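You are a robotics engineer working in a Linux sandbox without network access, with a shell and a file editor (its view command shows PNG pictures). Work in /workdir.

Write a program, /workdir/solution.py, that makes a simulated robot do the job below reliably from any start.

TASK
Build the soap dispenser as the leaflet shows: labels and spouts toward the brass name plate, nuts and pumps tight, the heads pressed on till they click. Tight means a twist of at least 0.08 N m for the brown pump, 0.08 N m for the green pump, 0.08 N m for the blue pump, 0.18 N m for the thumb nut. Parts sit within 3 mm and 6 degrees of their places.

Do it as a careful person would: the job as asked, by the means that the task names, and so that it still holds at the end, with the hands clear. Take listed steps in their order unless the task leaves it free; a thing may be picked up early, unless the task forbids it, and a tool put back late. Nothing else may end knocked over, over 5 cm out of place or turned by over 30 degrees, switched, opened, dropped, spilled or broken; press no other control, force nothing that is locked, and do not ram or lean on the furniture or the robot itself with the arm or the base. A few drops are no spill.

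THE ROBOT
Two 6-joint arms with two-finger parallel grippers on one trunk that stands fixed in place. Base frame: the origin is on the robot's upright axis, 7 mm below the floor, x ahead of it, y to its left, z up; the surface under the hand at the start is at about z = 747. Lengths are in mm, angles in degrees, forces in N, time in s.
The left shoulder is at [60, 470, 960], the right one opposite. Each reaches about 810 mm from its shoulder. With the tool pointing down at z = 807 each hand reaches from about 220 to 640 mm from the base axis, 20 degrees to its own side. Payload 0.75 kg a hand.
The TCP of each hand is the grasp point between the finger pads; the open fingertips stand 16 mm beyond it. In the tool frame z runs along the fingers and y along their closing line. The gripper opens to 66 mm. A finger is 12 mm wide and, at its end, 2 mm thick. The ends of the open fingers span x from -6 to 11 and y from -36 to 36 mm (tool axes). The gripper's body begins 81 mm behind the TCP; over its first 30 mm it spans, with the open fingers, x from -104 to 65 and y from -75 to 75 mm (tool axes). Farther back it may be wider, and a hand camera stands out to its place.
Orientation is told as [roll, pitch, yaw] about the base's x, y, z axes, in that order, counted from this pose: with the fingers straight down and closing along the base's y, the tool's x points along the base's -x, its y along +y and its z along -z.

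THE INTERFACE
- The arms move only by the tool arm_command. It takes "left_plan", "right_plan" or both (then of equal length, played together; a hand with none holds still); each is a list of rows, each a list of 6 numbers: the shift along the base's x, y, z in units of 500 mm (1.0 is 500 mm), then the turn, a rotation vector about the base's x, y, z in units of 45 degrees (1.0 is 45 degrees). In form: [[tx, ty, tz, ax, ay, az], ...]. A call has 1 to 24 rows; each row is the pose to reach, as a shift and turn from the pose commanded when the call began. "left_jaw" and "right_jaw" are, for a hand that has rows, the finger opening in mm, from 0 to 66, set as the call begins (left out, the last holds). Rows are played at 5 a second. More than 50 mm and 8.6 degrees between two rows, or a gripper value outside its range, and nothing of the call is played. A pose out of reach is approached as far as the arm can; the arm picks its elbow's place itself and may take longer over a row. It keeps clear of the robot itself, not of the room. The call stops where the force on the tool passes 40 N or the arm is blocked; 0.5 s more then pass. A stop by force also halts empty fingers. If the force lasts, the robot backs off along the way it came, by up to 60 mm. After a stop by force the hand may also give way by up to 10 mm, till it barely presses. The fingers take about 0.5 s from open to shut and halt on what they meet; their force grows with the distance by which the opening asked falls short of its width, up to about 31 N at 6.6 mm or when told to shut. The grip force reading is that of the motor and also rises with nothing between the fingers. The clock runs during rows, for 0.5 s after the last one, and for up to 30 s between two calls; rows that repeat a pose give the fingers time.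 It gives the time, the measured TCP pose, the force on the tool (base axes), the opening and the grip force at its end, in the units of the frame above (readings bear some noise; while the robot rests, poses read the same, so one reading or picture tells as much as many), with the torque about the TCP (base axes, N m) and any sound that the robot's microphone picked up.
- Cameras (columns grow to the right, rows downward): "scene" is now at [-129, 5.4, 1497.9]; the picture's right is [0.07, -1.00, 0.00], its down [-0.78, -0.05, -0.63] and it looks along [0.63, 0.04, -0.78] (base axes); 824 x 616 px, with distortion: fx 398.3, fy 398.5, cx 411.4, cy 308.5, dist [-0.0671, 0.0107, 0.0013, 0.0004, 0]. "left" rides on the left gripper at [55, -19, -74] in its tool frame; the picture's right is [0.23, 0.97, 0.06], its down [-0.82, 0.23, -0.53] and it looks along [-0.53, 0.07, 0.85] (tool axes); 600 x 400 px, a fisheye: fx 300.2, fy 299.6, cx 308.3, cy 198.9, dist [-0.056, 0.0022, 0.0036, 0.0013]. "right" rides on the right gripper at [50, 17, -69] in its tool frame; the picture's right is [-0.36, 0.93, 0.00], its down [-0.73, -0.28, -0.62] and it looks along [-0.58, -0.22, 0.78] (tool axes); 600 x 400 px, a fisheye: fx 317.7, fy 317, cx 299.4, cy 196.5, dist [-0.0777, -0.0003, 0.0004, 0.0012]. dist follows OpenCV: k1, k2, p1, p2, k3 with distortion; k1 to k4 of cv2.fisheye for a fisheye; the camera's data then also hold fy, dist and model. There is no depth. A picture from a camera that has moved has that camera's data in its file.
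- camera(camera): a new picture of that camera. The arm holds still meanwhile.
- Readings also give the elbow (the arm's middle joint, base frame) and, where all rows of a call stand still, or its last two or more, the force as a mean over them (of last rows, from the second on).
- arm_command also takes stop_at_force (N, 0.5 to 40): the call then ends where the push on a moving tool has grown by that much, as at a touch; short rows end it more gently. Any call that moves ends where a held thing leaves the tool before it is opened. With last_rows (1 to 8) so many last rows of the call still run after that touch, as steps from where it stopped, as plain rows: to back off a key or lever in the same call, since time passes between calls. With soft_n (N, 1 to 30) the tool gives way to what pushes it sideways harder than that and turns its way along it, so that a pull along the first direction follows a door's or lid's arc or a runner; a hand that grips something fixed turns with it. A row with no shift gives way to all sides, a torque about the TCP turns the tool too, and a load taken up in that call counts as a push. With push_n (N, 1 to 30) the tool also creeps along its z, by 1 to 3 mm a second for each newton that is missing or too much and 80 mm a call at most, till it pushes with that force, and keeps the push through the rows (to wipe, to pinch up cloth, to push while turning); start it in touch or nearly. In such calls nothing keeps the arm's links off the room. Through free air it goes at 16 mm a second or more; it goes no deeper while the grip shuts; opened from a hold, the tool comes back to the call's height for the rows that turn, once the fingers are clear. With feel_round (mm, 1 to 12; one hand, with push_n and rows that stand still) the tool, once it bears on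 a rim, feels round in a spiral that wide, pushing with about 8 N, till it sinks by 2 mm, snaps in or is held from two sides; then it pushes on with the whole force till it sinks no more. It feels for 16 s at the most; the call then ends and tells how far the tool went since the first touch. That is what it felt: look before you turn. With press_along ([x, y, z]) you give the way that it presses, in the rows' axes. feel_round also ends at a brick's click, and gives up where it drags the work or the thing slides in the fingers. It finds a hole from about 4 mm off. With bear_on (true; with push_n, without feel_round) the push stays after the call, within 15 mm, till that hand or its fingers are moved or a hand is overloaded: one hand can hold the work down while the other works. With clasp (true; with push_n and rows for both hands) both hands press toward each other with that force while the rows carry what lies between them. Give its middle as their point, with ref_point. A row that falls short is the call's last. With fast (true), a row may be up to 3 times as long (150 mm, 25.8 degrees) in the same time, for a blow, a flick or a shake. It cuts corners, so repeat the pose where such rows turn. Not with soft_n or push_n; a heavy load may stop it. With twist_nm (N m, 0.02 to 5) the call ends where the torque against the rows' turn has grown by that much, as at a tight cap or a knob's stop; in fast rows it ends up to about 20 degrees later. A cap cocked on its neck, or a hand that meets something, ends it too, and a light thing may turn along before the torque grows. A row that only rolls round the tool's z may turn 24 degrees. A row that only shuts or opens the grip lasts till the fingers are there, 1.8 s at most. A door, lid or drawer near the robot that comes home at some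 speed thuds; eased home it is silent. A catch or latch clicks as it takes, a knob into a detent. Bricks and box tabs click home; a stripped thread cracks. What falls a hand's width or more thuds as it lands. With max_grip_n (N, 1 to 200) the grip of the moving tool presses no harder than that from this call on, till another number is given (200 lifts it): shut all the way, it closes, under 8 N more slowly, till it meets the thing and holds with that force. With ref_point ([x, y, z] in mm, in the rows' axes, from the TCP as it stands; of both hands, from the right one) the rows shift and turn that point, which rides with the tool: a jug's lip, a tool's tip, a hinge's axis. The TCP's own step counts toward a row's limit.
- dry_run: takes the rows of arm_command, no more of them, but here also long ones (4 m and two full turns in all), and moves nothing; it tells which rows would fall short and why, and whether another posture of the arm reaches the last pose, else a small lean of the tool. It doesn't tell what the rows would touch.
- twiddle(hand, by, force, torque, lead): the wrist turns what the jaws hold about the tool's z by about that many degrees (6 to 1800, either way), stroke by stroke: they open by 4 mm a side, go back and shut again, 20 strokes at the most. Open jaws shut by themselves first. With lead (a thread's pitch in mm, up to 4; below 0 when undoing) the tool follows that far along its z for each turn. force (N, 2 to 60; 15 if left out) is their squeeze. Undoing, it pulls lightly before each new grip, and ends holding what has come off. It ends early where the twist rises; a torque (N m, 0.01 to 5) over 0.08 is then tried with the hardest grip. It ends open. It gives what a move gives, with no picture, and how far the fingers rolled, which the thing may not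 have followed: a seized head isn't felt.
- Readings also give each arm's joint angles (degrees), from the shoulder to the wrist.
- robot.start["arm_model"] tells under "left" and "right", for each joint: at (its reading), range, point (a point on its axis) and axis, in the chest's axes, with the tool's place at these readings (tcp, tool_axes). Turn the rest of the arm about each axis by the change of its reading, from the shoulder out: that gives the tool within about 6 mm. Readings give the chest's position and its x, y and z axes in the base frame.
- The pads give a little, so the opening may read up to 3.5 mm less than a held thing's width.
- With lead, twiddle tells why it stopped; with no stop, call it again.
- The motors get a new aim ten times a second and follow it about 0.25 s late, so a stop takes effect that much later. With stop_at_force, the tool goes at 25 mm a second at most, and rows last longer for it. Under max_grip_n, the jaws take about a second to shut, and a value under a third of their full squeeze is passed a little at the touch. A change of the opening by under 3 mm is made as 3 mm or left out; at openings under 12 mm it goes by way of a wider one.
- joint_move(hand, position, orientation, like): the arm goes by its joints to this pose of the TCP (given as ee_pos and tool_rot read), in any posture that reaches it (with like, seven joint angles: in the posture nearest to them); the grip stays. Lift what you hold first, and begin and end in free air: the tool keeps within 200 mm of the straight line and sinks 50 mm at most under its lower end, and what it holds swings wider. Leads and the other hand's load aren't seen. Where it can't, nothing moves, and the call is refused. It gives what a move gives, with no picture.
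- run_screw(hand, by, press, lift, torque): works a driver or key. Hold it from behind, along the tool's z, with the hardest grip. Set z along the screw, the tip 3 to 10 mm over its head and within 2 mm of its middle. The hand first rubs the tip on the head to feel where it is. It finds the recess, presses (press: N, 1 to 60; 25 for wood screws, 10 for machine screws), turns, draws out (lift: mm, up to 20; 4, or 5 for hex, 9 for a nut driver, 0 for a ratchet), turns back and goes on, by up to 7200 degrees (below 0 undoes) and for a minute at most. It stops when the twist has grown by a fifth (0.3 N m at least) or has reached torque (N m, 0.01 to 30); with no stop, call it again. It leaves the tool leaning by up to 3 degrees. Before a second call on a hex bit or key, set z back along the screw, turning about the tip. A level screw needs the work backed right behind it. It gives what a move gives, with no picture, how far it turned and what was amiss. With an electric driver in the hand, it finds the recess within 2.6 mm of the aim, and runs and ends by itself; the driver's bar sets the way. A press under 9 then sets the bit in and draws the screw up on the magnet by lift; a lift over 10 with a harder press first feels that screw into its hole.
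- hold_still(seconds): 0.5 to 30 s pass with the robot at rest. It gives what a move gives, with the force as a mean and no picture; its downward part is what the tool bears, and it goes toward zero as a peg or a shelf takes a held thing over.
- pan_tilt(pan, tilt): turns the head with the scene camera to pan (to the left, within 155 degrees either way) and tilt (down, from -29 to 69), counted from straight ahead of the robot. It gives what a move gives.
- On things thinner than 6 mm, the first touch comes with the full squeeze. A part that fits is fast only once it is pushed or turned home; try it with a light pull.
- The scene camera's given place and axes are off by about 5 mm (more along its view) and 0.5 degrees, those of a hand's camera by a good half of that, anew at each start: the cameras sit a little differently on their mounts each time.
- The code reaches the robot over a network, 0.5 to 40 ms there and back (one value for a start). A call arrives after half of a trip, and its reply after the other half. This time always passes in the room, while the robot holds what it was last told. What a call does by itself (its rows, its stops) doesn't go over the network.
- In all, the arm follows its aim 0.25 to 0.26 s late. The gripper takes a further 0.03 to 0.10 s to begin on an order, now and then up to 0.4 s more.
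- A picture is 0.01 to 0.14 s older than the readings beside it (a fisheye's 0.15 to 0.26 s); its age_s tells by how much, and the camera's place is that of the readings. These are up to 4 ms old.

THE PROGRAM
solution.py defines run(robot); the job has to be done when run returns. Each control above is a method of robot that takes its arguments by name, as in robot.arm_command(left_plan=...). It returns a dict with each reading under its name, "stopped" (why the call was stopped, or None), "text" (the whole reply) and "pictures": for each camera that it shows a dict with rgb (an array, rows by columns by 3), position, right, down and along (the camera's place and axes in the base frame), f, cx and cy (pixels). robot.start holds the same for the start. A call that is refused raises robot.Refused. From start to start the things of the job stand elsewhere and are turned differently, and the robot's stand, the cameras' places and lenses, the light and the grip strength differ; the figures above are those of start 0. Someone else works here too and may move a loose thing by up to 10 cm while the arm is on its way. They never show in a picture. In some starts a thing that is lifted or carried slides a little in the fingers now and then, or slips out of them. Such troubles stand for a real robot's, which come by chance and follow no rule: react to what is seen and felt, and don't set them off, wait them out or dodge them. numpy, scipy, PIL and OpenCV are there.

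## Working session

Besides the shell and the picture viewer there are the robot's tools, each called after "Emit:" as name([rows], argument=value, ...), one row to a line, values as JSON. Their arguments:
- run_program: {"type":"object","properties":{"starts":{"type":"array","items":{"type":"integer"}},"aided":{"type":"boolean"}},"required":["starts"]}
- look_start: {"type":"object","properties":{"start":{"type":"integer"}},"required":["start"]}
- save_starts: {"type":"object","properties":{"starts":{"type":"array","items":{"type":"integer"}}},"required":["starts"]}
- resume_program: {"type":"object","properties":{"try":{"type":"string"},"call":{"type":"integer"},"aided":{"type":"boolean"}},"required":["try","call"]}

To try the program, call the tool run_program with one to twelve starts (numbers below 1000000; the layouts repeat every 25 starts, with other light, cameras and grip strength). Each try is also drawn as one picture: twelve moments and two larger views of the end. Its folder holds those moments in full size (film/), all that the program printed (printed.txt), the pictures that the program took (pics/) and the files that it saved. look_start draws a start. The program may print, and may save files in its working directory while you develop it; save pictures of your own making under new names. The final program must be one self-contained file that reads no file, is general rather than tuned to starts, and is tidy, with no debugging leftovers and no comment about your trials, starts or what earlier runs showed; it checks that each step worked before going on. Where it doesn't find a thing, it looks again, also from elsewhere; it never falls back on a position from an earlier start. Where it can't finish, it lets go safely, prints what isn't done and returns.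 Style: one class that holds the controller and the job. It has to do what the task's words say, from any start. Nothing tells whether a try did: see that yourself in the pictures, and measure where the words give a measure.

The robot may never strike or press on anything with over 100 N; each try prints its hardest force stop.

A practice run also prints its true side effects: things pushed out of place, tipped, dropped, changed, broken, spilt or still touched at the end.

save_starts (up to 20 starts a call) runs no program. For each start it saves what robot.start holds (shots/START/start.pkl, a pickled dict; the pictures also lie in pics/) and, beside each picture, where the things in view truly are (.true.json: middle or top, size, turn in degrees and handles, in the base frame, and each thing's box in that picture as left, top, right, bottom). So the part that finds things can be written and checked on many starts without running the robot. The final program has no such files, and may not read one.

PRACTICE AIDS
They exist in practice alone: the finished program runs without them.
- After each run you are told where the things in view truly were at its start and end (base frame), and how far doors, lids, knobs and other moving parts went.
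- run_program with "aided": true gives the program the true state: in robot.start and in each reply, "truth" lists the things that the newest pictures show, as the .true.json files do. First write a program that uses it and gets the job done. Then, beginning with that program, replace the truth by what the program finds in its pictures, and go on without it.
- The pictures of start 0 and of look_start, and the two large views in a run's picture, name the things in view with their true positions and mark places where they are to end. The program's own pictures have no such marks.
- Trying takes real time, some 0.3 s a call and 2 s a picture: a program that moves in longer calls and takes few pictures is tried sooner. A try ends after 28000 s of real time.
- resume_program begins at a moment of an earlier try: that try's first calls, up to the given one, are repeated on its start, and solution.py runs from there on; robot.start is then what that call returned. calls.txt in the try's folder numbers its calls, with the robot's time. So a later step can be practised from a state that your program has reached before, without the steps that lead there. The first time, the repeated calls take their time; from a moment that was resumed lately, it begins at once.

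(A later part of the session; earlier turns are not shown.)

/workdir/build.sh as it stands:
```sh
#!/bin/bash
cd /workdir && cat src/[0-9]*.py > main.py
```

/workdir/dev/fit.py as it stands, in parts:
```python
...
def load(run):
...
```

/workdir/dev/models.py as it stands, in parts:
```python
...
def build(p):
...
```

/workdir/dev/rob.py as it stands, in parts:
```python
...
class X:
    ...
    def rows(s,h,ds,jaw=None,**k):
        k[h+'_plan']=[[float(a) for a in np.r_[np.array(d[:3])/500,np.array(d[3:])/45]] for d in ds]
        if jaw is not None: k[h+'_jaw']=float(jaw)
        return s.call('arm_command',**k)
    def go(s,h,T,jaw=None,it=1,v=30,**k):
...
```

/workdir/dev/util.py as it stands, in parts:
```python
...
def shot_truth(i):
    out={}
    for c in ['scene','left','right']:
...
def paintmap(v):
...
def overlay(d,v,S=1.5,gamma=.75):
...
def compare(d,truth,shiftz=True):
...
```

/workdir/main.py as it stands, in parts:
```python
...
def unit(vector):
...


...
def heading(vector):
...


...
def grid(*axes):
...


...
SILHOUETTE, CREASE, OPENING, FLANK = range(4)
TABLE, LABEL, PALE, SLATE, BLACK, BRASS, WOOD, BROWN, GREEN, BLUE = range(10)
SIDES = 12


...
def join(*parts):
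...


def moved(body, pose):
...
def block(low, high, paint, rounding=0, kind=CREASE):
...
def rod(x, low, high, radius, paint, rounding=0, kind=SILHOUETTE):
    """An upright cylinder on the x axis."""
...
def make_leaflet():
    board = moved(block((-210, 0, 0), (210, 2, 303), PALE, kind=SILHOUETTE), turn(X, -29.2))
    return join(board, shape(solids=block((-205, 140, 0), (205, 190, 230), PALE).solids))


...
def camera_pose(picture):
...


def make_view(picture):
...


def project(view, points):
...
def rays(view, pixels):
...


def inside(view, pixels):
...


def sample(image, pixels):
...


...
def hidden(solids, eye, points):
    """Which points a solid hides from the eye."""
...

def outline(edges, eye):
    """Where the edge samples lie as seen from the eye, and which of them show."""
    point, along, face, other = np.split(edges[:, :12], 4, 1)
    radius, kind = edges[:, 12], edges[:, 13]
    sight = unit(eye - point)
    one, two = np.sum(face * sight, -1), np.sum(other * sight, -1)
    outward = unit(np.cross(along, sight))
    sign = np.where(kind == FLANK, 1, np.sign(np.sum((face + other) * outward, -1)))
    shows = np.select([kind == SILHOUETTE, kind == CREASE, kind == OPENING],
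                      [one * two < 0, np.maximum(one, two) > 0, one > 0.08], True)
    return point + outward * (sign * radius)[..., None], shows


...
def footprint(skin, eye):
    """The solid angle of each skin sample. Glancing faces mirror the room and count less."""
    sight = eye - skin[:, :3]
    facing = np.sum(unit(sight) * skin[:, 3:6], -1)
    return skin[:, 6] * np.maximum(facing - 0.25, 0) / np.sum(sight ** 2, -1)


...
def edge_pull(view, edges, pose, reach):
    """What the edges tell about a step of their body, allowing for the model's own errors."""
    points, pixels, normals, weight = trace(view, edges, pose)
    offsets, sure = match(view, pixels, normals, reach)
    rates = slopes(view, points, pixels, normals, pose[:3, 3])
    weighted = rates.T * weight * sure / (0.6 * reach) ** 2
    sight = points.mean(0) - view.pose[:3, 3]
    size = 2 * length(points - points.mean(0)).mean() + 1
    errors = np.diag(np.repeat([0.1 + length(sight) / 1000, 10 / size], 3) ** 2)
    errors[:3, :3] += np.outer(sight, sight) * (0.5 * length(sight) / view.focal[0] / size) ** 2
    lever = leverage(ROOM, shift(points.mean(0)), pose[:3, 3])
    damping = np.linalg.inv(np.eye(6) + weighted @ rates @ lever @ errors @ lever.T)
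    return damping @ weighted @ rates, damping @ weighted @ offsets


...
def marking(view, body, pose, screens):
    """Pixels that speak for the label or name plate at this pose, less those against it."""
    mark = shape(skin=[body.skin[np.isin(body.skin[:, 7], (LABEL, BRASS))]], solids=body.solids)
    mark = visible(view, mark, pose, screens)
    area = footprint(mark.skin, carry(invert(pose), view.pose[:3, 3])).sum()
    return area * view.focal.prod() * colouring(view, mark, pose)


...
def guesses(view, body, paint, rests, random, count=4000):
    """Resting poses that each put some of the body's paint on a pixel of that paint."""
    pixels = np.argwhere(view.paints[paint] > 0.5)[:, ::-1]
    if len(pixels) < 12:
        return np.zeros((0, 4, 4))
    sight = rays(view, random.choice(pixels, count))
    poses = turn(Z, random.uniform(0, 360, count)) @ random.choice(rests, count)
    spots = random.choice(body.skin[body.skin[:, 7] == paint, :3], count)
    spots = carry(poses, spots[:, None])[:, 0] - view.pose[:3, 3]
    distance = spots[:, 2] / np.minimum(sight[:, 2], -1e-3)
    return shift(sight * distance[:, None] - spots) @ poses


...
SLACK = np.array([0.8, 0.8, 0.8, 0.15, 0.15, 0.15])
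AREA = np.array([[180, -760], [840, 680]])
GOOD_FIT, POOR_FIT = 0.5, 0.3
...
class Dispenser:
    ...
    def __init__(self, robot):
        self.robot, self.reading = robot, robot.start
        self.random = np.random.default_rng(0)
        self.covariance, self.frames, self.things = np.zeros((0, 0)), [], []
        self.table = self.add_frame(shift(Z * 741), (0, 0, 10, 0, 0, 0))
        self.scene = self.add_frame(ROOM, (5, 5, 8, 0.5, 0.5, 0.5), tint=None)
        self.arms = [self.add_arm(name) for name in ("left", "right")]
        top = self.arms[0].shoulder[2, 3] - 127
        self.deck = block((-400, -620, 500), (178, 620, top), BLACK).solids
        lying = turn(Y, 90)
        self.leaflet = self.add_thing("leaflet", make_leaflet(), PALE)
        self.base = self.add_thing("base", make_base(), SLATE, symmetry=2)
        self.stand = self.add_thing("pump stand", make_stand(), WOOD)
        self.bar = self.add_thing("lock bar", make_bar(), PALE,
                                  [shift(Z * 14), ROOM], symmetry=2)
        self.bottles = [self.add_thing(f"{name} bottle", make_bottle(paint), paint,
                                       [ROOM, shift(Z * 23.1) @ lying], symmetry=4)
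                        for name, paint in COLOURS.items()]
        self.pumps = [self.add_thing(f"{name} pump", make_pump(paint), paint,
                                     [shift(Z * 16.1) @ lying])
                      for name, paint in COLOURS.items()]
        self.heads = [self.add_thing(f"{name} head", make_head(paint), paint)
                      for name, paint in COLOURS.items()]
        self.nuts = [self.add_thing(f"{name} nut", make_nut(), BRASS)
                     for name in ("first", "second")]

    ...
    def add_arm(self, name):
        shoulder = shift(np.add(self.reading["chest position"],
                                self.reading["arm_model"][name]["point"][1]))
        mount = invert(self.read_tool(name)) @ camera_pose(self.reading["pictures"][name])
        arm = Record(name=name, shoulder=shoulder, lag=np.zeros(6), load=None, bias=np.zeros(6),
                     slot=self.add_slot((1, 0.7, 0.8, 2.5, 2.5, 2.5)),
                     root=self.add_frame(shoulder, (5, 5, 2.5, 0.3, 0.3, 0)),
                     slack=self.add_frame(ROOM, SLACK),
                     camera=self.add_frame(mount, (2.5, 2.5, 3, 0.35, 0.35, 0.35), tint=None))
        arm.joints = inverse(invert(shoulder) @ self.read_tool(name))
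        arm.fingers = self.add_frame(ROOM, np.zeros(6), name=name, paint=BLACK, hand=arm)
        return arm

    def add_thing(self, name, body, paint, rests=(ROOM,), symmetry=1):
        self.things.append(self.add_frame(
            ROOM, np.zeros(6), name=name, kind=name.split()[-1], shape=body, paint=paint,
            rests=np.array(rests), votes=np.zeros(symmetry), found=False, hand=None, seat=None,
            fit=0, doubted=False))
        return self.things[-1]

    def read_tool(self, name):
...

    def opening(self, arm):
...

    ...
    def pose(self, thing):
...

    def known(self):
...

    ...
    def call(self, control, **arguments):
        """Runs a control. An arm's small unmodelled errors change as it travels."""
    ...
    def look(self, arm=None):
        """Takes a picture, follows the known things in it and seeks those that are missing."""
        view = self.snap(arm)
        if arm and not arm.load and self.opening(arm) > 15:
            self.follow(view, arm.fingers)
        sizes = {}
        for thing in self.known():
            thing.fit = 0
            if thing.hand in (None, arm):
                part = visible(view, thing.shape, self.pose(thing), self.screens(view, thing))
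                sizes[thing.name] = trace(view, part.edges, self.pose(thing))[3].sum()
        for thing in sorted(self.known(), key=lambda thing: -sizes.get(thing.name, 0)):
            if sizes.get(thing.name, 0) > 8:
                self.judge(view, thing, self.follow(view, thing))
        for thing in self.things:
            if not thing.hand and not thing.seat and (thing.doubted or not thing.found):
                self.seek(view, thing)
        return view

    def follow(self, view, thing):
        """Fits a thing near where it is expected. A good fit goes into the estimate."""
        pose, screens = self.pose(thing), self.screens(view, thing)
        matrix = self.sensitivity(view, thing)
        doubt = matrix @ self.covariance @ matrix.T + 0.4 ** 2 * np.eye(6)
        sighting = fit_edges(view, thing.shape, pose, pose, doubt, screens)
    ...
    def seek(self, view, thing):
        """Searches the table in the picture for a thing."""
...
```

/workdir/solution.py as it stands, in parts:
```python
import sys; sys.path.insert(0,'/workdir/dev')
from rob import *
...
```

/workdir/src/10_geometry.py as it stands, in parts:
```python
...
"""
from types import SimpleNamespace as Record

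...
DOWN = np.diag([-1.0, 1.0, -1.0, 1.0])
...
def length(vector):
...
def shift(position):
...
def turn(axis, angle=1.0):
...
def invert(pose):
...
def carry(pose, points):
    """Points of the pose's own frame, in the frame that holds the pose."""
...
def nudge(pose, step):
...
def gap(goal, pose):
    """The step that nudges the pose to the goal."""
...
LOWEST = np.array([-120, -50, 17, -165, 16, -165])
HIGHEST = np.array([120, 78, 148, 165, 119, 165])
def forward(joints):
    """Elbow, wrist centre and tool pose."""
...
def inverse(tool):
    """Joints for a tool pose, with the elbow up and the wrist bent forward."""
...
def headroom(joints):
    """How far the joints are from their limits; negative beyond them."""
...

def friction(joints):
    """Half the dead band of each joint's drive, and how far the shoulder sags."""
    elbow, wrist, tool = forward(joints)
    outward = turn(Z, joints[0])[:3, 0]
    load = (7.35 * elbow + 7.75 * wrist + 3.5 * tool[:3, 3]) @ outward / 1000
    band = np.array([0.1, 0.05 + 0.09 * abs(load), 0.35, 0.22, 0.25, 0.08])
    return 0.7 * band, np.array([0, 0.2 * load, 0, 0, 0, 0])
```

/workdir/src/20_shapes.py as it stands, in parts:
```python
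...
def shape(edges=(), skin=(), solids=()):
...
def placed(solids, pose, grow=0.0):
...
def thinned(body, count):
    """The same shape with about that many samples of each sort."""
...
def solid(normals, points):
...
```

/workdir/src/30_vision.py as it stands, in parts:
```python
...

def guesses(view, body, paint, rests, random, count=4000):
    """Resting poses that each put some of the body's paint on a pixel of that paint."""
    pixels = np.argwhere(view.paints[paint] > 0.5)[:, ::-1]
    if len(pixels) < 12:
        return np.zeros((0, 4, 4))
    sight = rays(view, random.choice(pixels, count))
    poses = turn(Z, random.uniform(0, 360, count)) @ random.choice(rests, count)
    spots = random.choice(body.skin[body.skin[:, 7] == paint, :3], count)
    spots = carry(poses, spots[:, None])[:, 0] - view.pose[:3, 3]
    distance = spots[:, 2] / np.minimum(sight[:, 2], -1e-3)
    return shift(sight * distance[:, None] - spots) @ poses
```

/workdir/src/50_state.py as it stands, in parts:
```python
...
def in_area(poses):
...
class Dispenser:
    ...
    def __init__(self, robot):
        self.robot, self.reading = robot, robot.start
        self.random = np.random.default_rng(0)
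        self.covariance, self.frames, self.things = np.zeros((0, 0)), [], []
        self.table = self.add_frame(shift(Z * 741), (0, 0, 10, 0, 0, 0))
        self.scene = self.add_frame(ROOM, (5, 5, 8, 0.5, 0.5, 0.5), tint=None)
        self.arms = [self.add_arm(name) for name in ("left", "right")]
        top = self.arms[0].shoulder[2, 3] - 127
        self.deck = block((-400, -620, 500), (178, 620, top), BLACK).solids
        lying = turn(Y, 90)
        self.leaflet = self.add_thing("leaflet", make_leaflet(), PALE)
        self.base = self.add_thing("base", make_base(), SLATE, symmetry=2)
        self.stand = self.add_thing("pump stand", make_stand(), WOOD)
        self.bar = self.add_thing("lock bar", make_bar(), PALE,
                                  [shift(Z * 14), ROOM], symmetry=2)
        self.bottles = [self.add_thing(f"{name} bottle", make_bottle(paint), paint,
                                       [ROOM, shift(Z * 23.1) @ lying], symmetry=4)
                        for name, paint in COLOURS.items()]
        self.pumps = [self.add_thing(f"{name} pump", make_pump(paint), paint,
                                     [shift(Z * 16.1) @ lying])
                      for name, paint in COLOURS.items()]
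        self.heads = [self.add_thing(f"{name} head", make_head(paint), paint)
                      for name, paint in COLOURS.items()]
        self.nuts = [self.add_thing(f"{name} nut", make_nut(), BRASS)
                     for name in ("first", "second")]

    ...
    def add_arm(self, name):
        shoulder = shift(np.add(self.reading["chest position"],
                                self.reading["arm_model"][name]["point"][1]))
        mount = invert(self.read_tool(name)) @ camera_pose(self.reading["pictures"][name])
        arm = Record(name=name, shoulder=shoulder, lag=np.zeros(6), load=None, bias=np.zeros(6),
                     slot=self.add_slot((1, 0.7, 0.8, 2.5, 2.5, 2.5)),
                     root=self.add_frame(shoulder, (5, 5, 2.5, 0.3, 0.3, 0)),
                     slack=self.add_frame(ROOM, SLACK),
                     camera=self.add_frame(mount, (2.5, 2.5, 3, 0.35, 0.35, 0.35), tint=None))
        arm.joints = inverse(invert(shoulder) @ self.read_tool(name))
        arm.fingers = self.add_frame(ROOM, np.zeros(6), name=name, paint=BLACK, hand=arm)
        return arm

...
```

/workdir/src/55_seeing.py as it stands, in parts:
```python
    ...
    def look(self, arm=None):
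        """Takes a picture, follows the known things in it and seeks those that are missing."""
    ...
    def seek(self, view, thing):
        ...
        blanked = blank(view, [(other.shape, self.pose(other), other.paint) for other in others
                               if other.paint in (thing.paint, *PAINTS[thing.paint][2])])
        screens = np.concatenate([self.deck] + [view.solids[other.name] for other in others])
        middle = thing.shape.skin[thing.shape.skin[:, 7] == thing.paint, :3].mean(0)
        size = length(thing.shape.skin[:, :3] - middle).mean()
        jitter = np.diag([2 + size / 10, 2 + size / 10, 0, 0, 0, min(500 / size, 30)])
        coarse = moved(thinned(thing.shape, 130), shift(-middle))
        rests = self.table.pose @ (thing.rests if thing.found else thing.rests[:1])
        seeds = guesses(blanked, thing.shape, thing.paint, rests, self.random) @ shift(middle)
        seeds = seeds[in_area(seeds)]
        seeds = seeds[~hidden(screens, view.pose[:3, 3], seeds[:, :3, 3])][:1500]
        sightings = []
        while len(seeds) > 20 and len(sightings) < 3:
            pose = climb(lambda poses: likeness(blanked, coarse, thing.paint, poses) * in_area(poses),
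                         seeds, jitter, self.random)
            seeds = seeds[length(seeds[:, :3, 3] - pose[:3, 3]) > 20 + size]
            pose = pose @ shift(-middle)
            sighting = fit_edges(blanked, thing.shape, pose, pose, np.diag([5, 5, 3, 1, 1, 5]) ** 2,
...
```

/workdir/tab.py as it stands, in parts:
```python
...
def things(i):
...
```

```bash
cd /workdir; cat > src/40_hand.py <<'E'


# The hand as balls (centre and radius) for collisions, and the ways to grip each part

FINGER_BALLS = np.array([(x, 1.2 + 0.27 * depth, 16 - depth, 1.9 + 0.19 * depth)
                         for depth in (2, 6, 11, 18, 26, 36)
                         for x in (-2 - 0.15 * depth, 3, 8.5)]
                        + [(x, 19, z, 16) for x in (-12, 14) for z in (-40, -60)])
PALM_BALLS = np.array([(x, y, -88, 21) for x in (-15, 6) for y in range(-66, 67, 22)]
                      + [(52, y, -80, 22) for y in (-18, 0, 18)]
                      + [(x, y, -114, 31) for x in (-55, -98) for y in (-9, 9)]
                      + [(0, 0, z, 46) for z in (-130, -165, -200)])
TILTS, ROUND = range(-135, 136, 15), range(0, 360, 15)


def hand_balls(opening):
    balls = FINGER_BALLS + (0, opening / 2, 0, 0)
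    return np.r_[balls, balls * (1, -1, 1, 1), PALM_BALLS]


def clearance(solids, points):
    """The distance of each point from the nearest solid."""
    flat = np.c_[points.reshape(-1, 3), np.ones(points.size // 3)].T.astype(np.float32)
    planes = np.swapaxes(solids, 0, 1).astype(np.float32)
    return reduce(np.maximum, (side @ flat for side in planes)).min(0).reshape(points.shape[:-1])


def strain(joints):
    """How awkward a posture is; endless beyond the joints' limits."""
    nearness = np.exp(np.minimum(np.maximum(LOWEST - joints, joints - HIGHEST), 0) / 7)
    cost = nearness.sum(-1) + (joints[..., 3] / 100) ** 2 + (joints[..., 5] / 400) ** 2
    return np.where(headroom(joints) < 0, np.inf, cost)


def grips(heights, width, yaws, tilts, final=False):
    """Tool poses that pinch a part on its axis. Only final grips are used to mount it."""
    return [Record(pose=shift(Z * height) @ turn(Z, yaw) @ turn(Y, tilt) @ DOWN
                   @ shift((0 if final and not tilt else -3.5, 0, -11)),
                   width=width, jaw=min(width + 16, 66), final=final, cost=rank / 4)
            for rank, height in enumerate(heights) for yaw in yaws for tilt in tilts]


GRIPS = dict(
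    bottle=grips([77], 46, (0, 180), (-12, 0, 12), True) + grips([77], 46, ROUND[::6], TILTS)
    + grips([110], 21, ROUND, TILTS[5:-5]),
    bar=grips([2.5, 6], 40, (0, 180), (-15, 0, 15), True) + grips([6], 40, (0, 180), TILTS[6:-6]),
    nut=grips([8], 26, ROUND, [0], True) + grips([8, 11], 26, ROUND, TILTS),
    pump=grips([9], 32, (0, 180), (-70, -60, -50, -40, 40, 50, 60, 70), True)
    + grips([9], 32, (0, 180), TILTS),
    head=grips([9], 24, (90, 270), [0], True)
    + grips([10, 13], 24, [*ROUND[3:10], *ROUND[15:22]], TILTS))
E
cat > src/60_moving.py <<'E'

    # Moving. Paths are lists of joint angles as the arm reads them.

    def solve(self, arm, poses):
        return inverse(invert(arm.root.pose) @ poses @ invert(arm.slack.pose)) - arm.bias

    def obstacles(self, *but):
        return np.concatenate([self.fixtures, placed(TABLE_TOP, self.table.pose)]
                              + [placed(thing.shape.solids, thing.pose) for thing in self.known()
                                 if not thing.hand and all(thing is not other for other in but)])

    def room(self, arm, path, balls, solids):
        """The free distance round the forearm and the hand's balls, at each posture."""
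        elbow, wrist, tool = forward(path + arm.bias)
        forearm = carry(arm.root.pose, np.linspace(wrist, elbow, 5, axis=-2))
        points = np.concatenate([carry(arm.root.pose @ tool, balls[:, :3]), forearm], -2)
        return np.min(clearance(solids, points) - np.r_[balls[:, 3], [40] * 5], -1)

    def play(self, arm, path, jaw=None, **options):
        """Runs a path, aiming past each joint's dead band. Tells whether it was stopped."""
        def command(joints, lag):
            return forward(joints + lag + friction(joints)[1])[2]

        start, lag, plan = command(arm.joints, arm.lag), arm.lag, []
        for before, joints in zip([arm.joints, *path], path):
            moves = abs(joints - before) > 0.06
            lag = np.where(moves, np.sign(joints - before) * friction(joints)[0], arm.lag * 0.7)
            step = gap(command(joints, lag), start) / np.repeat([500, 45], 3)
            arm.lag, last = lag, plan[-1] if plan else np.zeros(6)
            count = int(max(length((step - last).reshape(2, 3)) / (0.095, 0.18))) + 1
            plan += list(np.linspace(last, step, count + 1)[1:])
        plan = (plan + plan[-1:])[:24]
        options[f"{arm.name}_plan"] = np.array(plan).tolist()
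        if jaw is not None:
            options[f"{arm.name}_jaw"] = float(jaw)
        stopped = self.call("arm_command", **options)["stopped"]
        arm.lag = np.zeros(6) if stopped else path[-1] + lag - arm.joints
        return bool(stopped)

    def stay(self, arm, rows=1, **options):
        """Holds the commanded pose, while the fingers or a push do their work."""
        options[f"{arm.name}_plan"] = [[0.0] * 6] * rows
        return self.call("arm_command", **options)

    def jaw(self, arm, opening, **options):
        self.stay(arm, 3, **{f"{arm.name}_jaw": float(opening)}, **options)

    def line(self, arm, goal, pace):
        """A straight path to a tool pose, with so many mm to a row."""
        step = gap(goal, self.tool(arm))
        count = int(np.clip(max(length(step[:3]) / pace, length(step[3:]) / 5) + 1, 1, 20))
        return self.solve(arm, nudge(self.tool(arm), np.linspace(0 * step, step, count + 1)[1:]))

    def glide(self, arm, goal, pace=20, **options):
        path = self.line(arm, goal, pace)
        if headroom(path).min() < -8:
            raise RuntimeError(f"the {arm.name} hand can't reach its goal")
        return self.play(arm, path, **options)

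    def settle(self, arm, goal, tolerance=0.8, pace=20):
        """Brings the tool to a pose in free air, creeping up on it against the friction."""
        for _ in range(6):
            band = friction(arm.joints)[0]
            arm.lag = np.clip(arm.lag, -band, band)
            if self.glide(arm, goal, pace):
                raise RuntimeError(f"the {arm.name} hand was stopped: {self.reading['stopped']}")
            miss = gap(goal, self.tool(arm))
            if length(miss[:3]) < tolerance and length(miss[3:]) < tolerance:
                break
        arm.lag = np.clip(arm.lag, -band, band)

    def route(self, arm, goal, jaw):
        """A path to a posture that keeps the arm and its load clear of everything."""
        balls, solids = hand_balls(max(jaw, self.opening(arm))), self.obstacles()
        if arm.load:
            balls = np.r_[balls, hull(arm.load, arm.load.pose)]
        ends = np.array([arm.joints, goal])
        spare, best, found = self.room(arm, ends, balls, solids), None, 0
        for attempt in range(300):
            raising = self.random.uniform(0, min(4 * attempt, 40), (2, 1))
            vias = ends + raising * (0, -1, 0.3, 0, 0.7, 0)
            vias += self.random.normal(0, min(attempt / 6, 15), (2, 6)) * (0.5, 0, 1, 0.5, 0.7, 1)
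            path = through(np.r_[ends[:1], np.clip(vias, LOWEST, HIGHEST), ends[1:]])
            places = forward(path)[2][:, :3, 3]
            needed = np.min(spare[:, None] - 2 + length(places - places[[0, -1], None]) / 5, 0)
            lack = np.max(np.minimum(needed, 35) - self.room(arm, path, balls, solids))
            cost = len(path) + 10 * max(lack, 0)
            if not best or cost < best.cost:
                best = Record(path=path[1:], cost=cost, lack=lack)
            found += lack <= 0
            if found > 3 or (found and not attempt):
                break
        if best.lack > 8:
            raise RuntimeError(f"no free way for the {arm.name} hand")
        return best.path

    def travel(self, arm, goal, jaw=None):
        """Takes an arm to a posture, after parking the other one."""
        for other in self.arms:
            if other is not arm and not other.parked:
                self.park(other)
        arm.parked = False
        self.follow_route(arm, goal, jaw)

    def follow_route(self, arm, goal, jaw):
        path = self.route(arm, goal, jaw or 0)
        for piece in np.array_split(path, len(path) // 17 + 1):
            if self.play(arm, piece, jaw):
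                raise RuntimeError(f"the {arm.name} arm was stopped: {self.reading['stopped']}")

    def park(self, arm):
        side = np.sign(arm.shoulder[1, 3])
        self.follow_route(arm, inverse(shift((200, 50 * side, 100)) @ DOWN), None)
        arm.parked = True
E
python - <<'E'
import re
p='/workdir/src/10_geometry.py'; s=open(p).read()
s=s.replace("from types import","from functools import reduce\nfrom types import")
s=s.replace('''def friction(joints):''','''def through(corners):
    """A path through these postures, in steps that each fit into one row."""
    path = [corners[0]]
    for start, end in zip(corners, corners[1:]):
        poses = forward(np.linspace(start, end, 5))[2]
        steps = np.array([gap(*pair) for pair in zip(poses[1:], poses)]).reshape(4, 2, 3)
        count = int(np.ceil(4 * np.max(length(steps) / (38, 6.5))))
        path += list(np.linspace(start, end, count + 1)[1:])
    return np.array(path + [corners[-1]])


def friction(joints):''')
open(p,'w').write(s)
p='/workdir/src/40_hand.py'; s=open(p).read()
s=s.replace('''def clearance(''','''def hull(thing, pose):
    """Balls on the edges of a thing at this pose."""
    points = carry(pose, thinned(thing.shape, 60).edges[:, :3])
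    return np.c_[points, np.full(len(points), 3)]


def clearance(''')
open(p,'w').write(s)
p='/workdir/src/20_shapes.py'; s=open(p).read()
s+="TABLE_TOP = solid([Z], [-1.5 * Z]).solids\n"
open(p,'w').write(s)
E
python - <<'E'
import pickle
L=pickle.load(open('/workdir/runs/009_start4/log.pkl','rb'))
print(L[0][2]['arm_model']['left'])
print(L[3][2]['text'])
E
ls runs/005_start17/pics | head -30; cat crop.py mont.py
```

```text
{'at': [52.0, 16.52, 0.0, 75.38, 0.01, 89.19, 51.72], 'range': [[-175.0, 175.0], [-104.0, 70.0], [0.0, 0.0], [2.0, 178.0], [-175.0, 175.0], [-105.0, 126.0], [-175.0, 175.0]], 'point': [[60.0, 470.0, -48.0], [60.0, 470.0, 0.0], [60.0, 470.0, 0.0], [147.7, 357.8, 270.7], [270.7, 200.3, 264.1], [332.3, 121.5, 260.7], [331.0, 123.1, 156.0]], 'axis': [[0.0, 0.0, -1.0], [0.788, 0.6156, 0.0], [0.0, 0.0, 0.0], [0.788, 0.6156, 0.0], [-0.6153, 0.7876, 0.0331], [0.788, 0.6156, -0.0002], [0.0118, -0.0148, 0.9998]], 'slides': [False, False, False, False, False, False, False], 'tcp': [330.0, 124.5, 61.0], 'tool_axes': [[-0.9999, 0.004, 0.0111], [0.0042, 0.9999, 0.0148], [-0.011, 0.0148, -0.9998]]}
t: 7.9
left_ee_pos: [386.2, 73.9, 920.9]
left_tool_rot: [-2.3, -0.9, -81.8]
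left_force: [-8.3, 9.5, -1.6]
left_wrist_torque: [-0.13, -0.12, 0.02]
left_opening: 34.1
left_grasp_force: 0.1
left_joint angles: [49.6, 34.6, 0.0, 65.5, 2.4, 80.4, -32.6]
left_elbow: [201.9, 302.8, 1172.9]
right_ee_pos: [251.9, -518.3, 1052.3]
right_tool_rot: [0.8, -0.1, 0.1]
right_force: [5.4, -0.6, 1.4]
right_wrist_torque: [-0.1, -0.14, -0.02]
right_opening: 66.0
right_grasp_force: 0.1
right_joint angles: [-15.0, -30.6, 0.0, 119.9, 0.8, 90.8, -15.1]
right_elbow: [-38.1, -444.0, 1248.0]
left joints allow a turn about the tool's z of: [140.0, -200.0]
chest position: [-0.0, -0.1, 959.8]
chest axes: [[1.0, 0.0, 0.0], [0.0, 1.0, 0.0], [0.0, 0.0, 1.0]]
head pan, tilt: [12.2, 55.3]
000_left.json
000_left.png
000_right.json
000_right.png
000_scene.json
000_scene.png
005_scene.json
005_scene.png
007_left.json
007_left.png
009_left.json
009_left.png
011_left.json
011_left.png
014_left.json
014_left.png
016_left.json
016_left.png
018_left.json
018_left.png
020_left.json
020_left.png
025_left.json
025_left.png
029_left.json
029_left.png
032_left.json
032_left.png
036_left.json
036_left.png
import sys,cv2
p=sys.argv[1]; x0,y0,x1,y1=map(int,sys.argv[2:6]); s=float(sys.argv[6]); out=sys.argv[7] if len(sys.argv)>7 else 'v/c.png'
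im=cv2.imread(p)[y0:y1,x0:x1]
cv2.imwrite(out,cv2.resize(im,None,fx=s,fy=s,interpolation=cv2.INTER_CUBIC))
import sys,cv2,numpy as np
# mont.py out cols scale files...
out=sys.argv[1]; cols=int(sys.argv[2]); s=float(sys.argv[3]); fs=sys.argv[4:]
ims=[]
for f in fs:
    im=cv2.imread(f); im=cv2.resize(im,None,fx=s,fy=s,interpolation=cv2.INTER_CUBIC if s>1 else cv2.INTER_AREA)
    cv2.putText(im,f.split('/')[-1][:-4],(3,14),0,0.5,(0,255,255),1); ims.append(im)
H=max(i.shape[0] for i in ims); W=max(i.shape[1] for i in ims)
ims=[cv2.copyMakeBorder(i,0,H-i.shape[0],0,W-i.shape[1],0) for i in ims]
while len(ims)%cols: ims.append(np.zeros_like(ims[0]))
cv2.imwrite(out,np.vstack([np.hstack(ims[i:i+cols]) for i in range(0,len(ims),cols)]))
```

```bash
cd /workdir; python - <<'E'
p='/workdir/src/30_vision.py'; s=open(p).read()
s=s.replace('''def guesses(view, body, paint, rests, random, count=4000):''','''def guesses(view, body, paint, rests, yaws, random, count=4000):''')
s=s.replace("random.uniform(0, 360, count)","random.uniform(*yaws, count)")
open(p,'w').write(s)
p='/workdir/src/55_seeing.py'; s=open(p).read()
s=s.replace('''        seeds = guesses(blanked, thing.shape, thing.paint, rests, self.random) @ shift(middle)
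        seeds = seeds[in_area(seeds)]''','''        yaws = (-120, -60) if thing is self.leaflet else (0, 360)
        seeds = guesses(blanked, thing.shape, thing.paint, rests, yaws, self.random) @ shift(middle)
        seeds = seeds[in_area(seeds)]''')
open(p,'w').write(s)
p='/workdir/src/50_state.py'; s=open(p).read()
s=s.replace('''        lying = turn(Y, 90)
''','''        self.fixtures = np.concatenate([self.deck] + [
            placed(rod(0, -130, 20, 95, BLACK).solids, arm.shoulder) for arm in self.arms])
        lying = turn(Y, 90)
''')
s=s.replace("load=None, bias=np.zeros(6),","load=None, parked=False,\n                     bias=np.zeros(6),")
open(p,'w').write(s)
E
./build.sh; cat > dev/t10.py <<'E'
from util import *
class Fake:
    def camera(s,camera): return s.start
class D(Dispenser):
    def note(s,w,t,p,*a):
        if t.kind=='leaflet': print('   ',w,t.name,p[:3,3].round(),heading(p[:3,0]).round(),np.round(a,2))
ims=[]
for i in map(int,sys.argv[1:]):
    r=Fake(); r.start=pickle.load(open(f'../shots/{i}/start.pkl','rb')); d=D(r); d.things=d.things[:1]
    v=d.look(); print(i,[(t['centre'],t['yaw']) for t in shot_truth(i) if 'leaf' in t['name']],d.leaflet.found)
    ims.append(np.vstack([overlay(d,v,1)[30:330,162:662],paintmap(v)[30:330,162:662]]))
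cv2.imwrite('../v/a.png',np.vstack([np.hstack(ims[:3]),np.hstack(ims[3:6])]))
E
cd dev; python t10.py 0 2 4 7 16 23
```

```text
    seek leaflet [568. 147. 741.] -82.0 [0.84 1.  ]
0 [([654.0, 155.0, 879.0], -82.0)] True
    seek leaflet [701.  88. 741.] -83.0 [0.43 0.98]
    seek leaflet [ 759. -131.  741.] -62.0 [0.21 0.98]
    seek leaflet [745. 579. 741.] -59.0 [0.19 0.97]
2 [] False
    seek leaflet [718. -97. 741.] -70.0 [0.29 0.98]
    seek leaflet [669. 110. 741.] -86.0 [0.24 0.93]
    seek leaflet [771. 640. 741.] -64.0 [0.1 1. ]
4 [([728.0, 102.0, 881.0], -78.0)] False
    seek leaflet [ 649. -163.  741.] -89.0 [0.63 0.92]
    seek leaflet [ 748. -347.  741.] -61.0 [0.18 0.95]
    seek leaflet [681. -33. 741.] -104.0 [0.31 0.95]
7 [] True
    seek leaflet [730.  44. 741.] -104.0 [0.6  0.97]
    seek leaflet [ 766. -191.  741.] -79.0 [0.24 0.99]
    seek leaflet [766. 229. 741.] -103.0 [0.15 0.99]
16 [] True
    seek leaflet [754. 125. 741.] -105.0 [0.38 1.  ]
    seek leaflet [ 415. -721.  741.] -95.0 [0.29 0.67]
    seek leaflet [768. -53. 741.] -108.0 [0.37 0.98]
23 [] False
```

View /workdir/v/a.png

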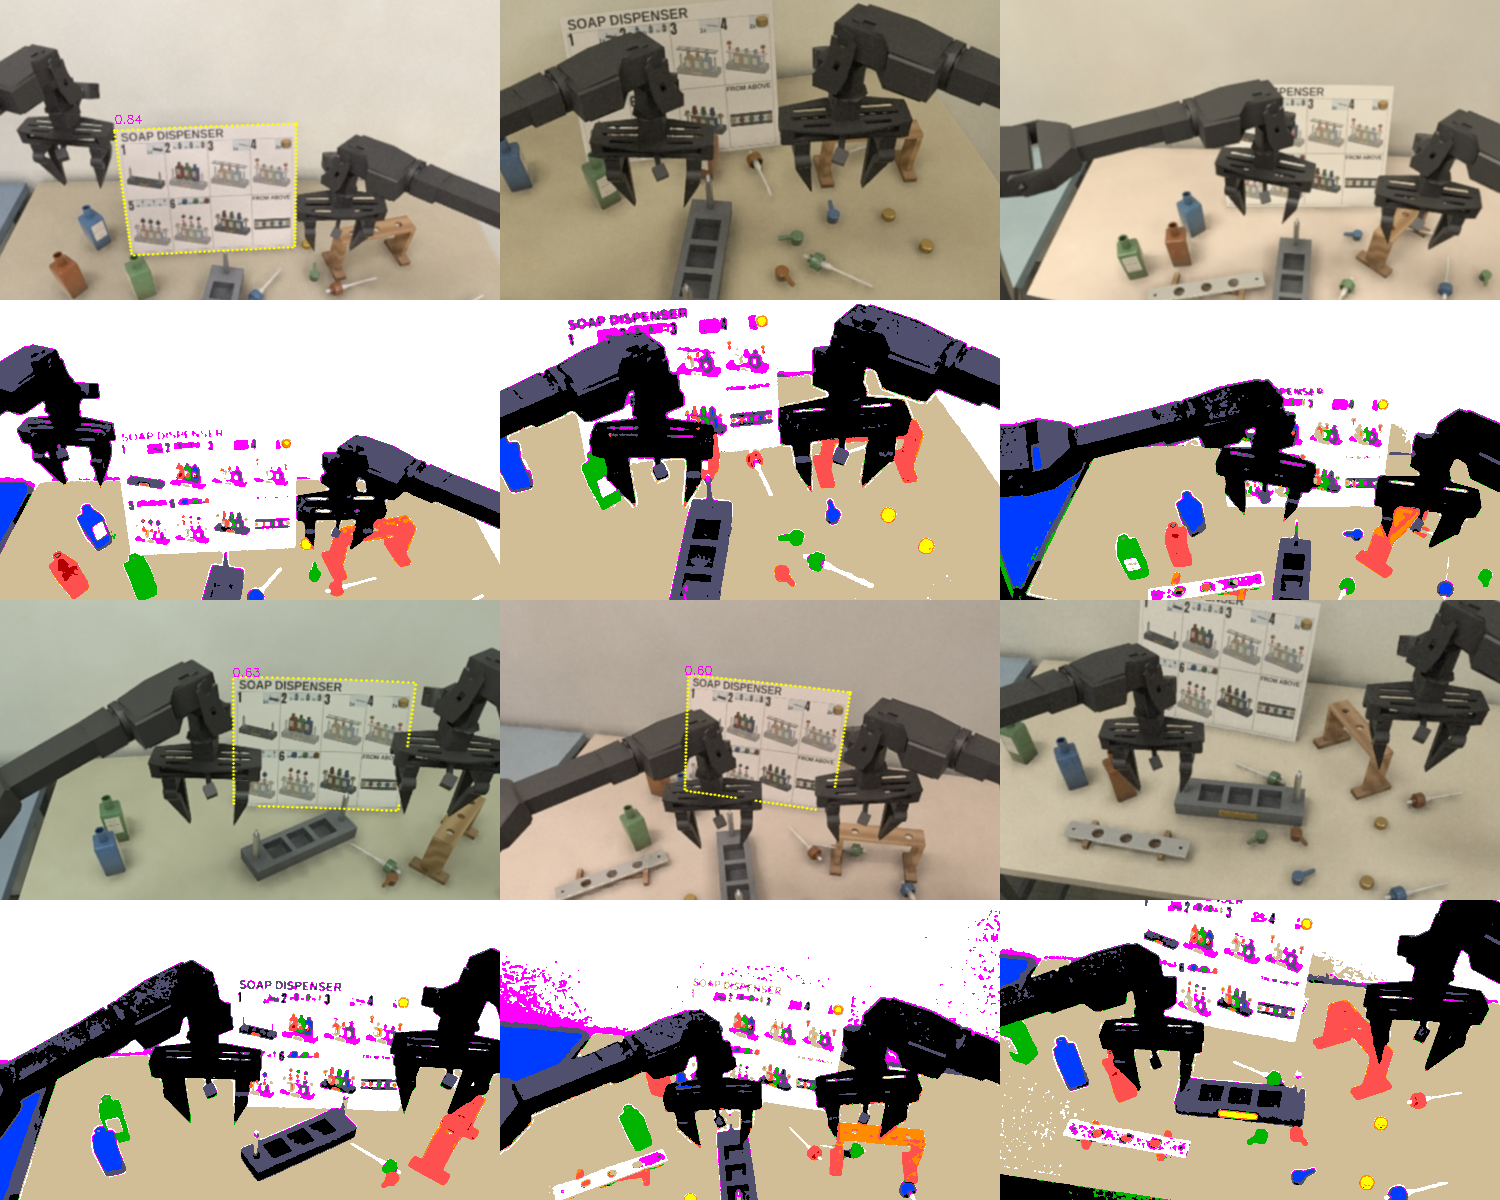

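```bash
cd /workdir; python - <<'E'
p='/workdir/src/20_shapes.py'; s=open(p).read()
s=s.replace('''    board = moved(block((-210, 0, 0), (210, 2, 303), PALE, kind=SILHOUETTE), turn(X, -29.2))
    return join(board, shape(solids=block((-205, 140, 0), (205, 190, 230), PALE).solids))''','''    board = moved(block((-210, 0, 0), (210, 2, 303), LABEL, kind=SILHOUETTE), turn(X, -29.2))
    return join(board, shape(solids=block((-205, 140, 0), (205, 190, 230), LABEL).solids))''')
s+="BAR_REST = block((-95, -55, -14), (95, 55, -5), WOOD).solids\n"
open(p,'w').write(s)
p='/workdir/src/50_state.py'; s=open(p).read()
s=s.replace('make_leaflet(), PALE)','make_leaflet(), LABEL)')
s=s.replace("[840, 680]","[920, 680]")
s=s.replace('''        lying = turn(Y, 90)
''','''        self.cells = grid(range(185, 800, 15), range(-690, 640, 15), [0])
        self.unseen, self.bare = np.ones(len(self.cells)), np.zeros(len(self.cells))
        lying = turn(Y, 90)
''')
s=s.replace('''        mount = invert(self.read_tool(name)) @ camera_pose(self.reading["pictures"][name])
''','''        view = make_view(self.reading["pictures"][name])
        mount = invert(self.read_tool(name)) @ view.pose
''')
s=s.replace("bias=np.zeros(6),\n","view=view, bias=np.zeros(6),\n")
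s=s.replace("fit=0, doubted=False))","fit=0, doubted=False, grips=GRIPS.get(name.split()[-1])))")
open(p,'w').write(s)
p='/workdir/src/55_seeing.py'; s=open(p).read()
s=s.replace('''                self.seek(view, thing)
        return view
''','''                self.seek(view, thing)
        cells = carry(self.table.pose, self.cells)
        quality = sight(view, self.screens(view), cells, Z)
        self.unseen *= 1 - 0.9 * quality
        self.bare += quality * sample(view.paints[TABLE], project(view, cells))
        self.note("look", view)
        return view
''')
open(p,'w').write(s)
p='/workdir/src/30_vision.py'; s=open(p).read()
s=s.replace('''def outline(edges, eye):''','''def sight(view, solids, points, normals):
    """How well the view shows each point of a surface, from 0 to 1."""
    ray = view.pose[:3, 3] - points
    quality = np.clip(2 * np.sum(unit(ray) * normals, -1) - 0.4, 0, 1)
    quality *= np.minimum(view.focal[0] / length(ray), 1) * inside(view, project(view, points))
    quality[quality > 0] *= ~hidden(solids, view.pose[:3, 3], points[quality > 0])
    return quality


def outline(edges, eye):''')
s=s.replace("sight = unit(eye - point)","ray = unit(eye - point)").replace("face * sight, -1), np.sum(other * sight","face * ray, -1), np.sum(other * ray").replace("np.cross(along, sight)","np.cross(along, ray)")
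s=s.replace("sight = eye - skin","ray = eye - skin").replace("unit(sight) * skin","unit(ray) * skin").replace("np.sum(sight ** 2, -1)","np.sum(ray ** 2, -1)")
s=s.replace("sight = points.mean(0)","ray = points.mean(0)").replace("length(sight)","length(ray)").replace("np.outer(sight, sight)","np.outer(ray, ray)")
s=s.replace("sight = rays(","ray = rays(").replace("np.minimum(sight[:, 2]","np.minimum(ray[:, 2]").replace("shift(sight * distance","shift(ray * distance")
open(p,'w').write(s)
E
cat > src/65_finding.py <<'E'

    # Finding things

    def inspect(self, points, normals, weights, arm=None, distance=(200, 340), choices=40):
        """Looks from where a hand's camera best sees these points of a surface."""
        count, solids, options = 600, self.obstacles(), []
        for arm in [arm] if arm else self.arms:
            targets = self.random.choice(points, count, p=weights / weights.sum())
            lean, tilt, spin = self.random.uniform((-35, -15, -150), (35, 70, 150), (count, 3)).T
            poses = (turn(Z, heading(targets - arm.shoulder[:3, 3])) @ turn(X, lean)
                     @ turn(Y, -tilt) @ DOWN @ turn(Z, spin))
            eyes = poses @ arm.camera.pose @ shift(Z * self.random.uniform(*distance, (count, 1)))
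            poses = shift(targets - eyes[:, :3, 3]) @ poses
            path, balls = self.solve(arm, poses), hand_balls(self.opening(arm))
            fine = (headroom(path) > 3) & (poses[:, 2, 3] > self.table.pose[2, 3] + self.ceiling)
            path, poses = path[fine][:choices], poses[fine][:choices]
            if not len(path):
                continue
            for joints, pose, room in zip(path, poses, self.room(arm, path, balls, solids)):
                arm.view.pose = pose @ arm.camera.pose
                screens = np.r_[solids, placed(arm.fingers.shape.solids, pose)]
                gain = weights @ sight(arm.view, screens, points, normals) * (room > 30)
                effort = 1 + length(joints - arm.joints) / 600 + 0.3 * arm.parked
                options.append(Record(arm=arm, joints=joints, worth=gain / effort))
        best = max(options, key=lambda option: option.worth, default=None)
        if best and best.worth > 0:
            self.travel(best.arm, best.joints)
            self.look(best.arm)

    def overview(self):
        for arm in self.arms:
            if not arm.parked:
                self.park(arm)
        self.look()

    def scan(self, weights, arm=None, choices=40):
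        """Looks at the table where it hasn't been seen well."""
        weights = weights * (self.unseen + 1e-3) * (self.bare > -0.3) + 1e-9
        chosen = self.random.choice(len(weights), 500, p=weights / weights.sum())
        points = carry(self.table.pose, self.cells[chosen] + 10 * Z)
        self.inspect(points, Z, np.ones(len(points)), arm, choices=choices)

    def survey(self):
        """Finds everything, and teaches the filter each arm's errors from a few postures."""
        self.call("pan_tilt", pan=0, tilt=52)
        self.overview()
        for arm in self.arms:
            for _ in range(6):
                points = np.array([thing.pose[:3, 3] + 40 * Z for thing in self.known()
                                   if not thing.doubted] + [(400, 0, 800)])
                self.inspect(points, Z, np.exp(-length(points - arm.shoulder[:3, 3]) / 300), arm,
                             (240, 380), choices=4)
                self.ceiling -= 8
        self.ceiling = 70

    def find(self, thing):
        """Looks for a thing until it is seen: first where it was, then farther and farther off."""
        if thing.found and thing.doubted:
            self.unseen[:] = 1
        for attempt in range(16):
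            if thing.found and not thing.doubted:
                return
            if attempt % 5 == thing.found:
                self.overview()
            else:
                centre = thing.pose[:2, 3] if thing.found else (420, 0)
                radius = 100 + 40 * attempt if thing.found else 600
                self.scan(np.exp(-(length(self.cells[:, :2] - centre) / radius) ** 2))
        raise LookupError(f"the {thing.name} is nowhere to be seen")

    def read_mark(self, thing):
        """Looks at the side where the label or plate should be, till that is beyond doubt."""
        for _ in range(4):
            if thing.votes[0] - thing.votes[1:].max() > 100:
                return True
            mark = moved(shape(skin=[thing.shape.skin[np.isin(thing.shape.skin[:, 7], MARKS)]]),
                         thing.pose).skin
            self.inspect(mark[:, :3] + 2 * mark[:, 3:6], mark[:, 3:6], mark[:, 6])
        return False
E
python - <<'E'
p='/workdir/src/30_vision.py'; s=open(p).read()
s=s.replace("np.isin(body.skin[:, 7], (LABEL, BRASS))","np.isin(body.skin[:, 7], MARKS)")
open(p,'w').write(s)
p='/workdir/src/20_shapes.py'; s=open(p).read()
s=s.replace("SIDES = 12\n","MARKS = (LABEL, BRASS)\nSIDES = 12\n")
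open(p,'w').write(s)
p='/workdir/src/50_state.py'; s=open(p).read()
s=s.replace("        lying = turn(Y, 90)\n","        self.ceiling = 210\n        lying = turn(Y, 90)\n")
open(p,'w').write(s)
E
cat > dev/wrap.py <<'E'


# ---- development wrapper (not part of the final program)
import sys, pickle, time, os, traceback
sys.path.insert(0, '/workdir/dev')
np.set_printoptions(precision=1, suppress=True, linewidth=200)


class Counter:
    def __init__(s, robot, n=0):
        s.r, s.n, s.start, s.Refused, s.truth, s.log = robot, n, robot.start, robot.Refused, {}, []
        s.keep(robot.start)

    def keep(s, o):
        s.seen = o.get('truth', [])
        for t in s.seen:
            key = t['name']
            if 'nut' in key:
                old = [k for k in s.truth if 'nut' in k]
                old.sort(key=lambda k: length(np.subtract(s.truth[k]['centre'], t['centre'])))
                key = 'nut%d' % len(old) if not old or (len(old) < 2 and length(np.subtract(s.truth[old[0]]['centre'], t['centre'])) > 20) else old[0]
            s.truth[key] = t

    def __getattr__(s, name):
        if name.startswith('__'): raise AttributeError(name)
        def f(**k):
            o = getattr(s.r, name)(**k); s.n += 1; s.keep(o)
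            s.log.append((s.n, name, {a: b for a, b in k.items()}, {a: b for a, b in o.items() if a != 'pictures'}))
            if o.get('stopped'): print(f'[{s.n}] {name} stopped:', o['stopped'])
            snd = [l for l in o.get('text', '').split('\n') if 'sound' in l or 'heard' in l]
            if snd: print(f'[{s.n}]', *snd)
            return o
        return f


class Dev(Dispenser):
    def say(s, *a):
        print(f'[{s.robot.n}]', *[np.round(x, 1) if isinstance(x, (float, np.floating)) else x for x in a])

    def note(s, w, *a):
        import util
        if w == 'look':
            v = a[0]; nm = v.arm.name if v.arm else 'scene'
            os.makedirs('o', exist_ok=True)
            cv2.imwrite(f'o/{s.robot.n:04d}.jpg', util.overlay(s, v, 1.5), [cv2.IMWRITE_JPEG_QUALITY, 85])
            s.say(nm, ' '.join(f"{util.short(t)}{'?' * t.doubted}{t.fit * 100:.0f}" for t in s.known() if t.fit or t.doubted))
        elif w == 'seek':
            if a[2] > .4: s.say('  seek', a[0].name, a[1][:3, 3].round(), round(a[2], 2), round(a[3], 2))
        elif w == 'jump':
            s.say('  jump', a[0].name, np.array(a[2:]))
        else:
            s.say(w, *[x.name if hasattr(x, 'name') else x for x in a])

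    def report(s):
        import util
        m, med, E = util.compare(s, list(s.robot.truth.values()))
        s.say('errors', m, 'median', med, ' '.join(f'{util.short(t)}{e}' for t, e in E if abs(e).max() > 2.5))

    def save(s, name):
        r, s.robot = s.robot, None
        rd, s.reading = s.reading, {k: v for k, v in s.reading.items() if k not in ('pictures', 'truth')}
        pickle.dump((r.n, r.truth, vars(s)), open(f'{name}.pkl', 'wb'))
        s.robot, s.reading = r, rd
        s.say('checkpoint', name)


def run(robot):
    t0 = time.time()
    if RESUME:
        n, truth, state = pickle.load(open(RESUME, 'rb'))
        d = Dev.__new__(Dev); vars(d).update(state); d.robot = Counter(robot, n); d.robot.truth = truth
        for t in d.things: t.grips = GRIPS.get(t.kind)
    else:
        d = Dev(Counter(robot))
    try:
        experiment(d)
    except Exception:
        traceback.print_exc(file=sys.stdout); d.save('crash')
    pickle.dump(d.robot.log, open('log.pkl', 'wb'))
    print('calls', d.robot.n, 'real', round(time.time() - t0), 'sim', d.reading['t'])
E
cat >> dev/util.py <<'E'
def short(t):
    w=t.name.split(); return {'brown':'r','green':'g','blue':'b','first':'1','second':'2'}.get(w[0],'')+{'bottle':'B','pump':'P','head':'H','nut':'N','leaflet':'lf','base':'base','stand':'st','bar':'bar'}[w[-1]]+':'
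E
cat > mk.sh <<'E'
#!/bin/bash
# mk.sh experiment.py [checkpoint.pkl]
cd /workdir && ./build.sh && { sed '/^def run(robot):/,$d' main.py; cat dev/wrap.py; echo "RESUME = '$2'"; cat $1; } > solution.py && python -m py_compile solution.py
[ -n "$2" ] && python -c "import pickle;print('call',pickle.load(open('$2','rb'))[0])"
true
E
chmod +x mk.sh; mkdir -p ex; cat > ex/survey.py <<'E'
def experiment(d):
    d.survey(); d.report()
    for t in d.things:
        try: d.find(t)
        except LookupError as e: print(e)
    for t in [d.base]+d.bottles: d.say(t.name,d.read_mark(t),t.votes)
    d.report(); d.say([a.bias for a in d.arms]); d.save('survey')
E
./mk.sh ex/survey.py
```

```text
(no output)
```

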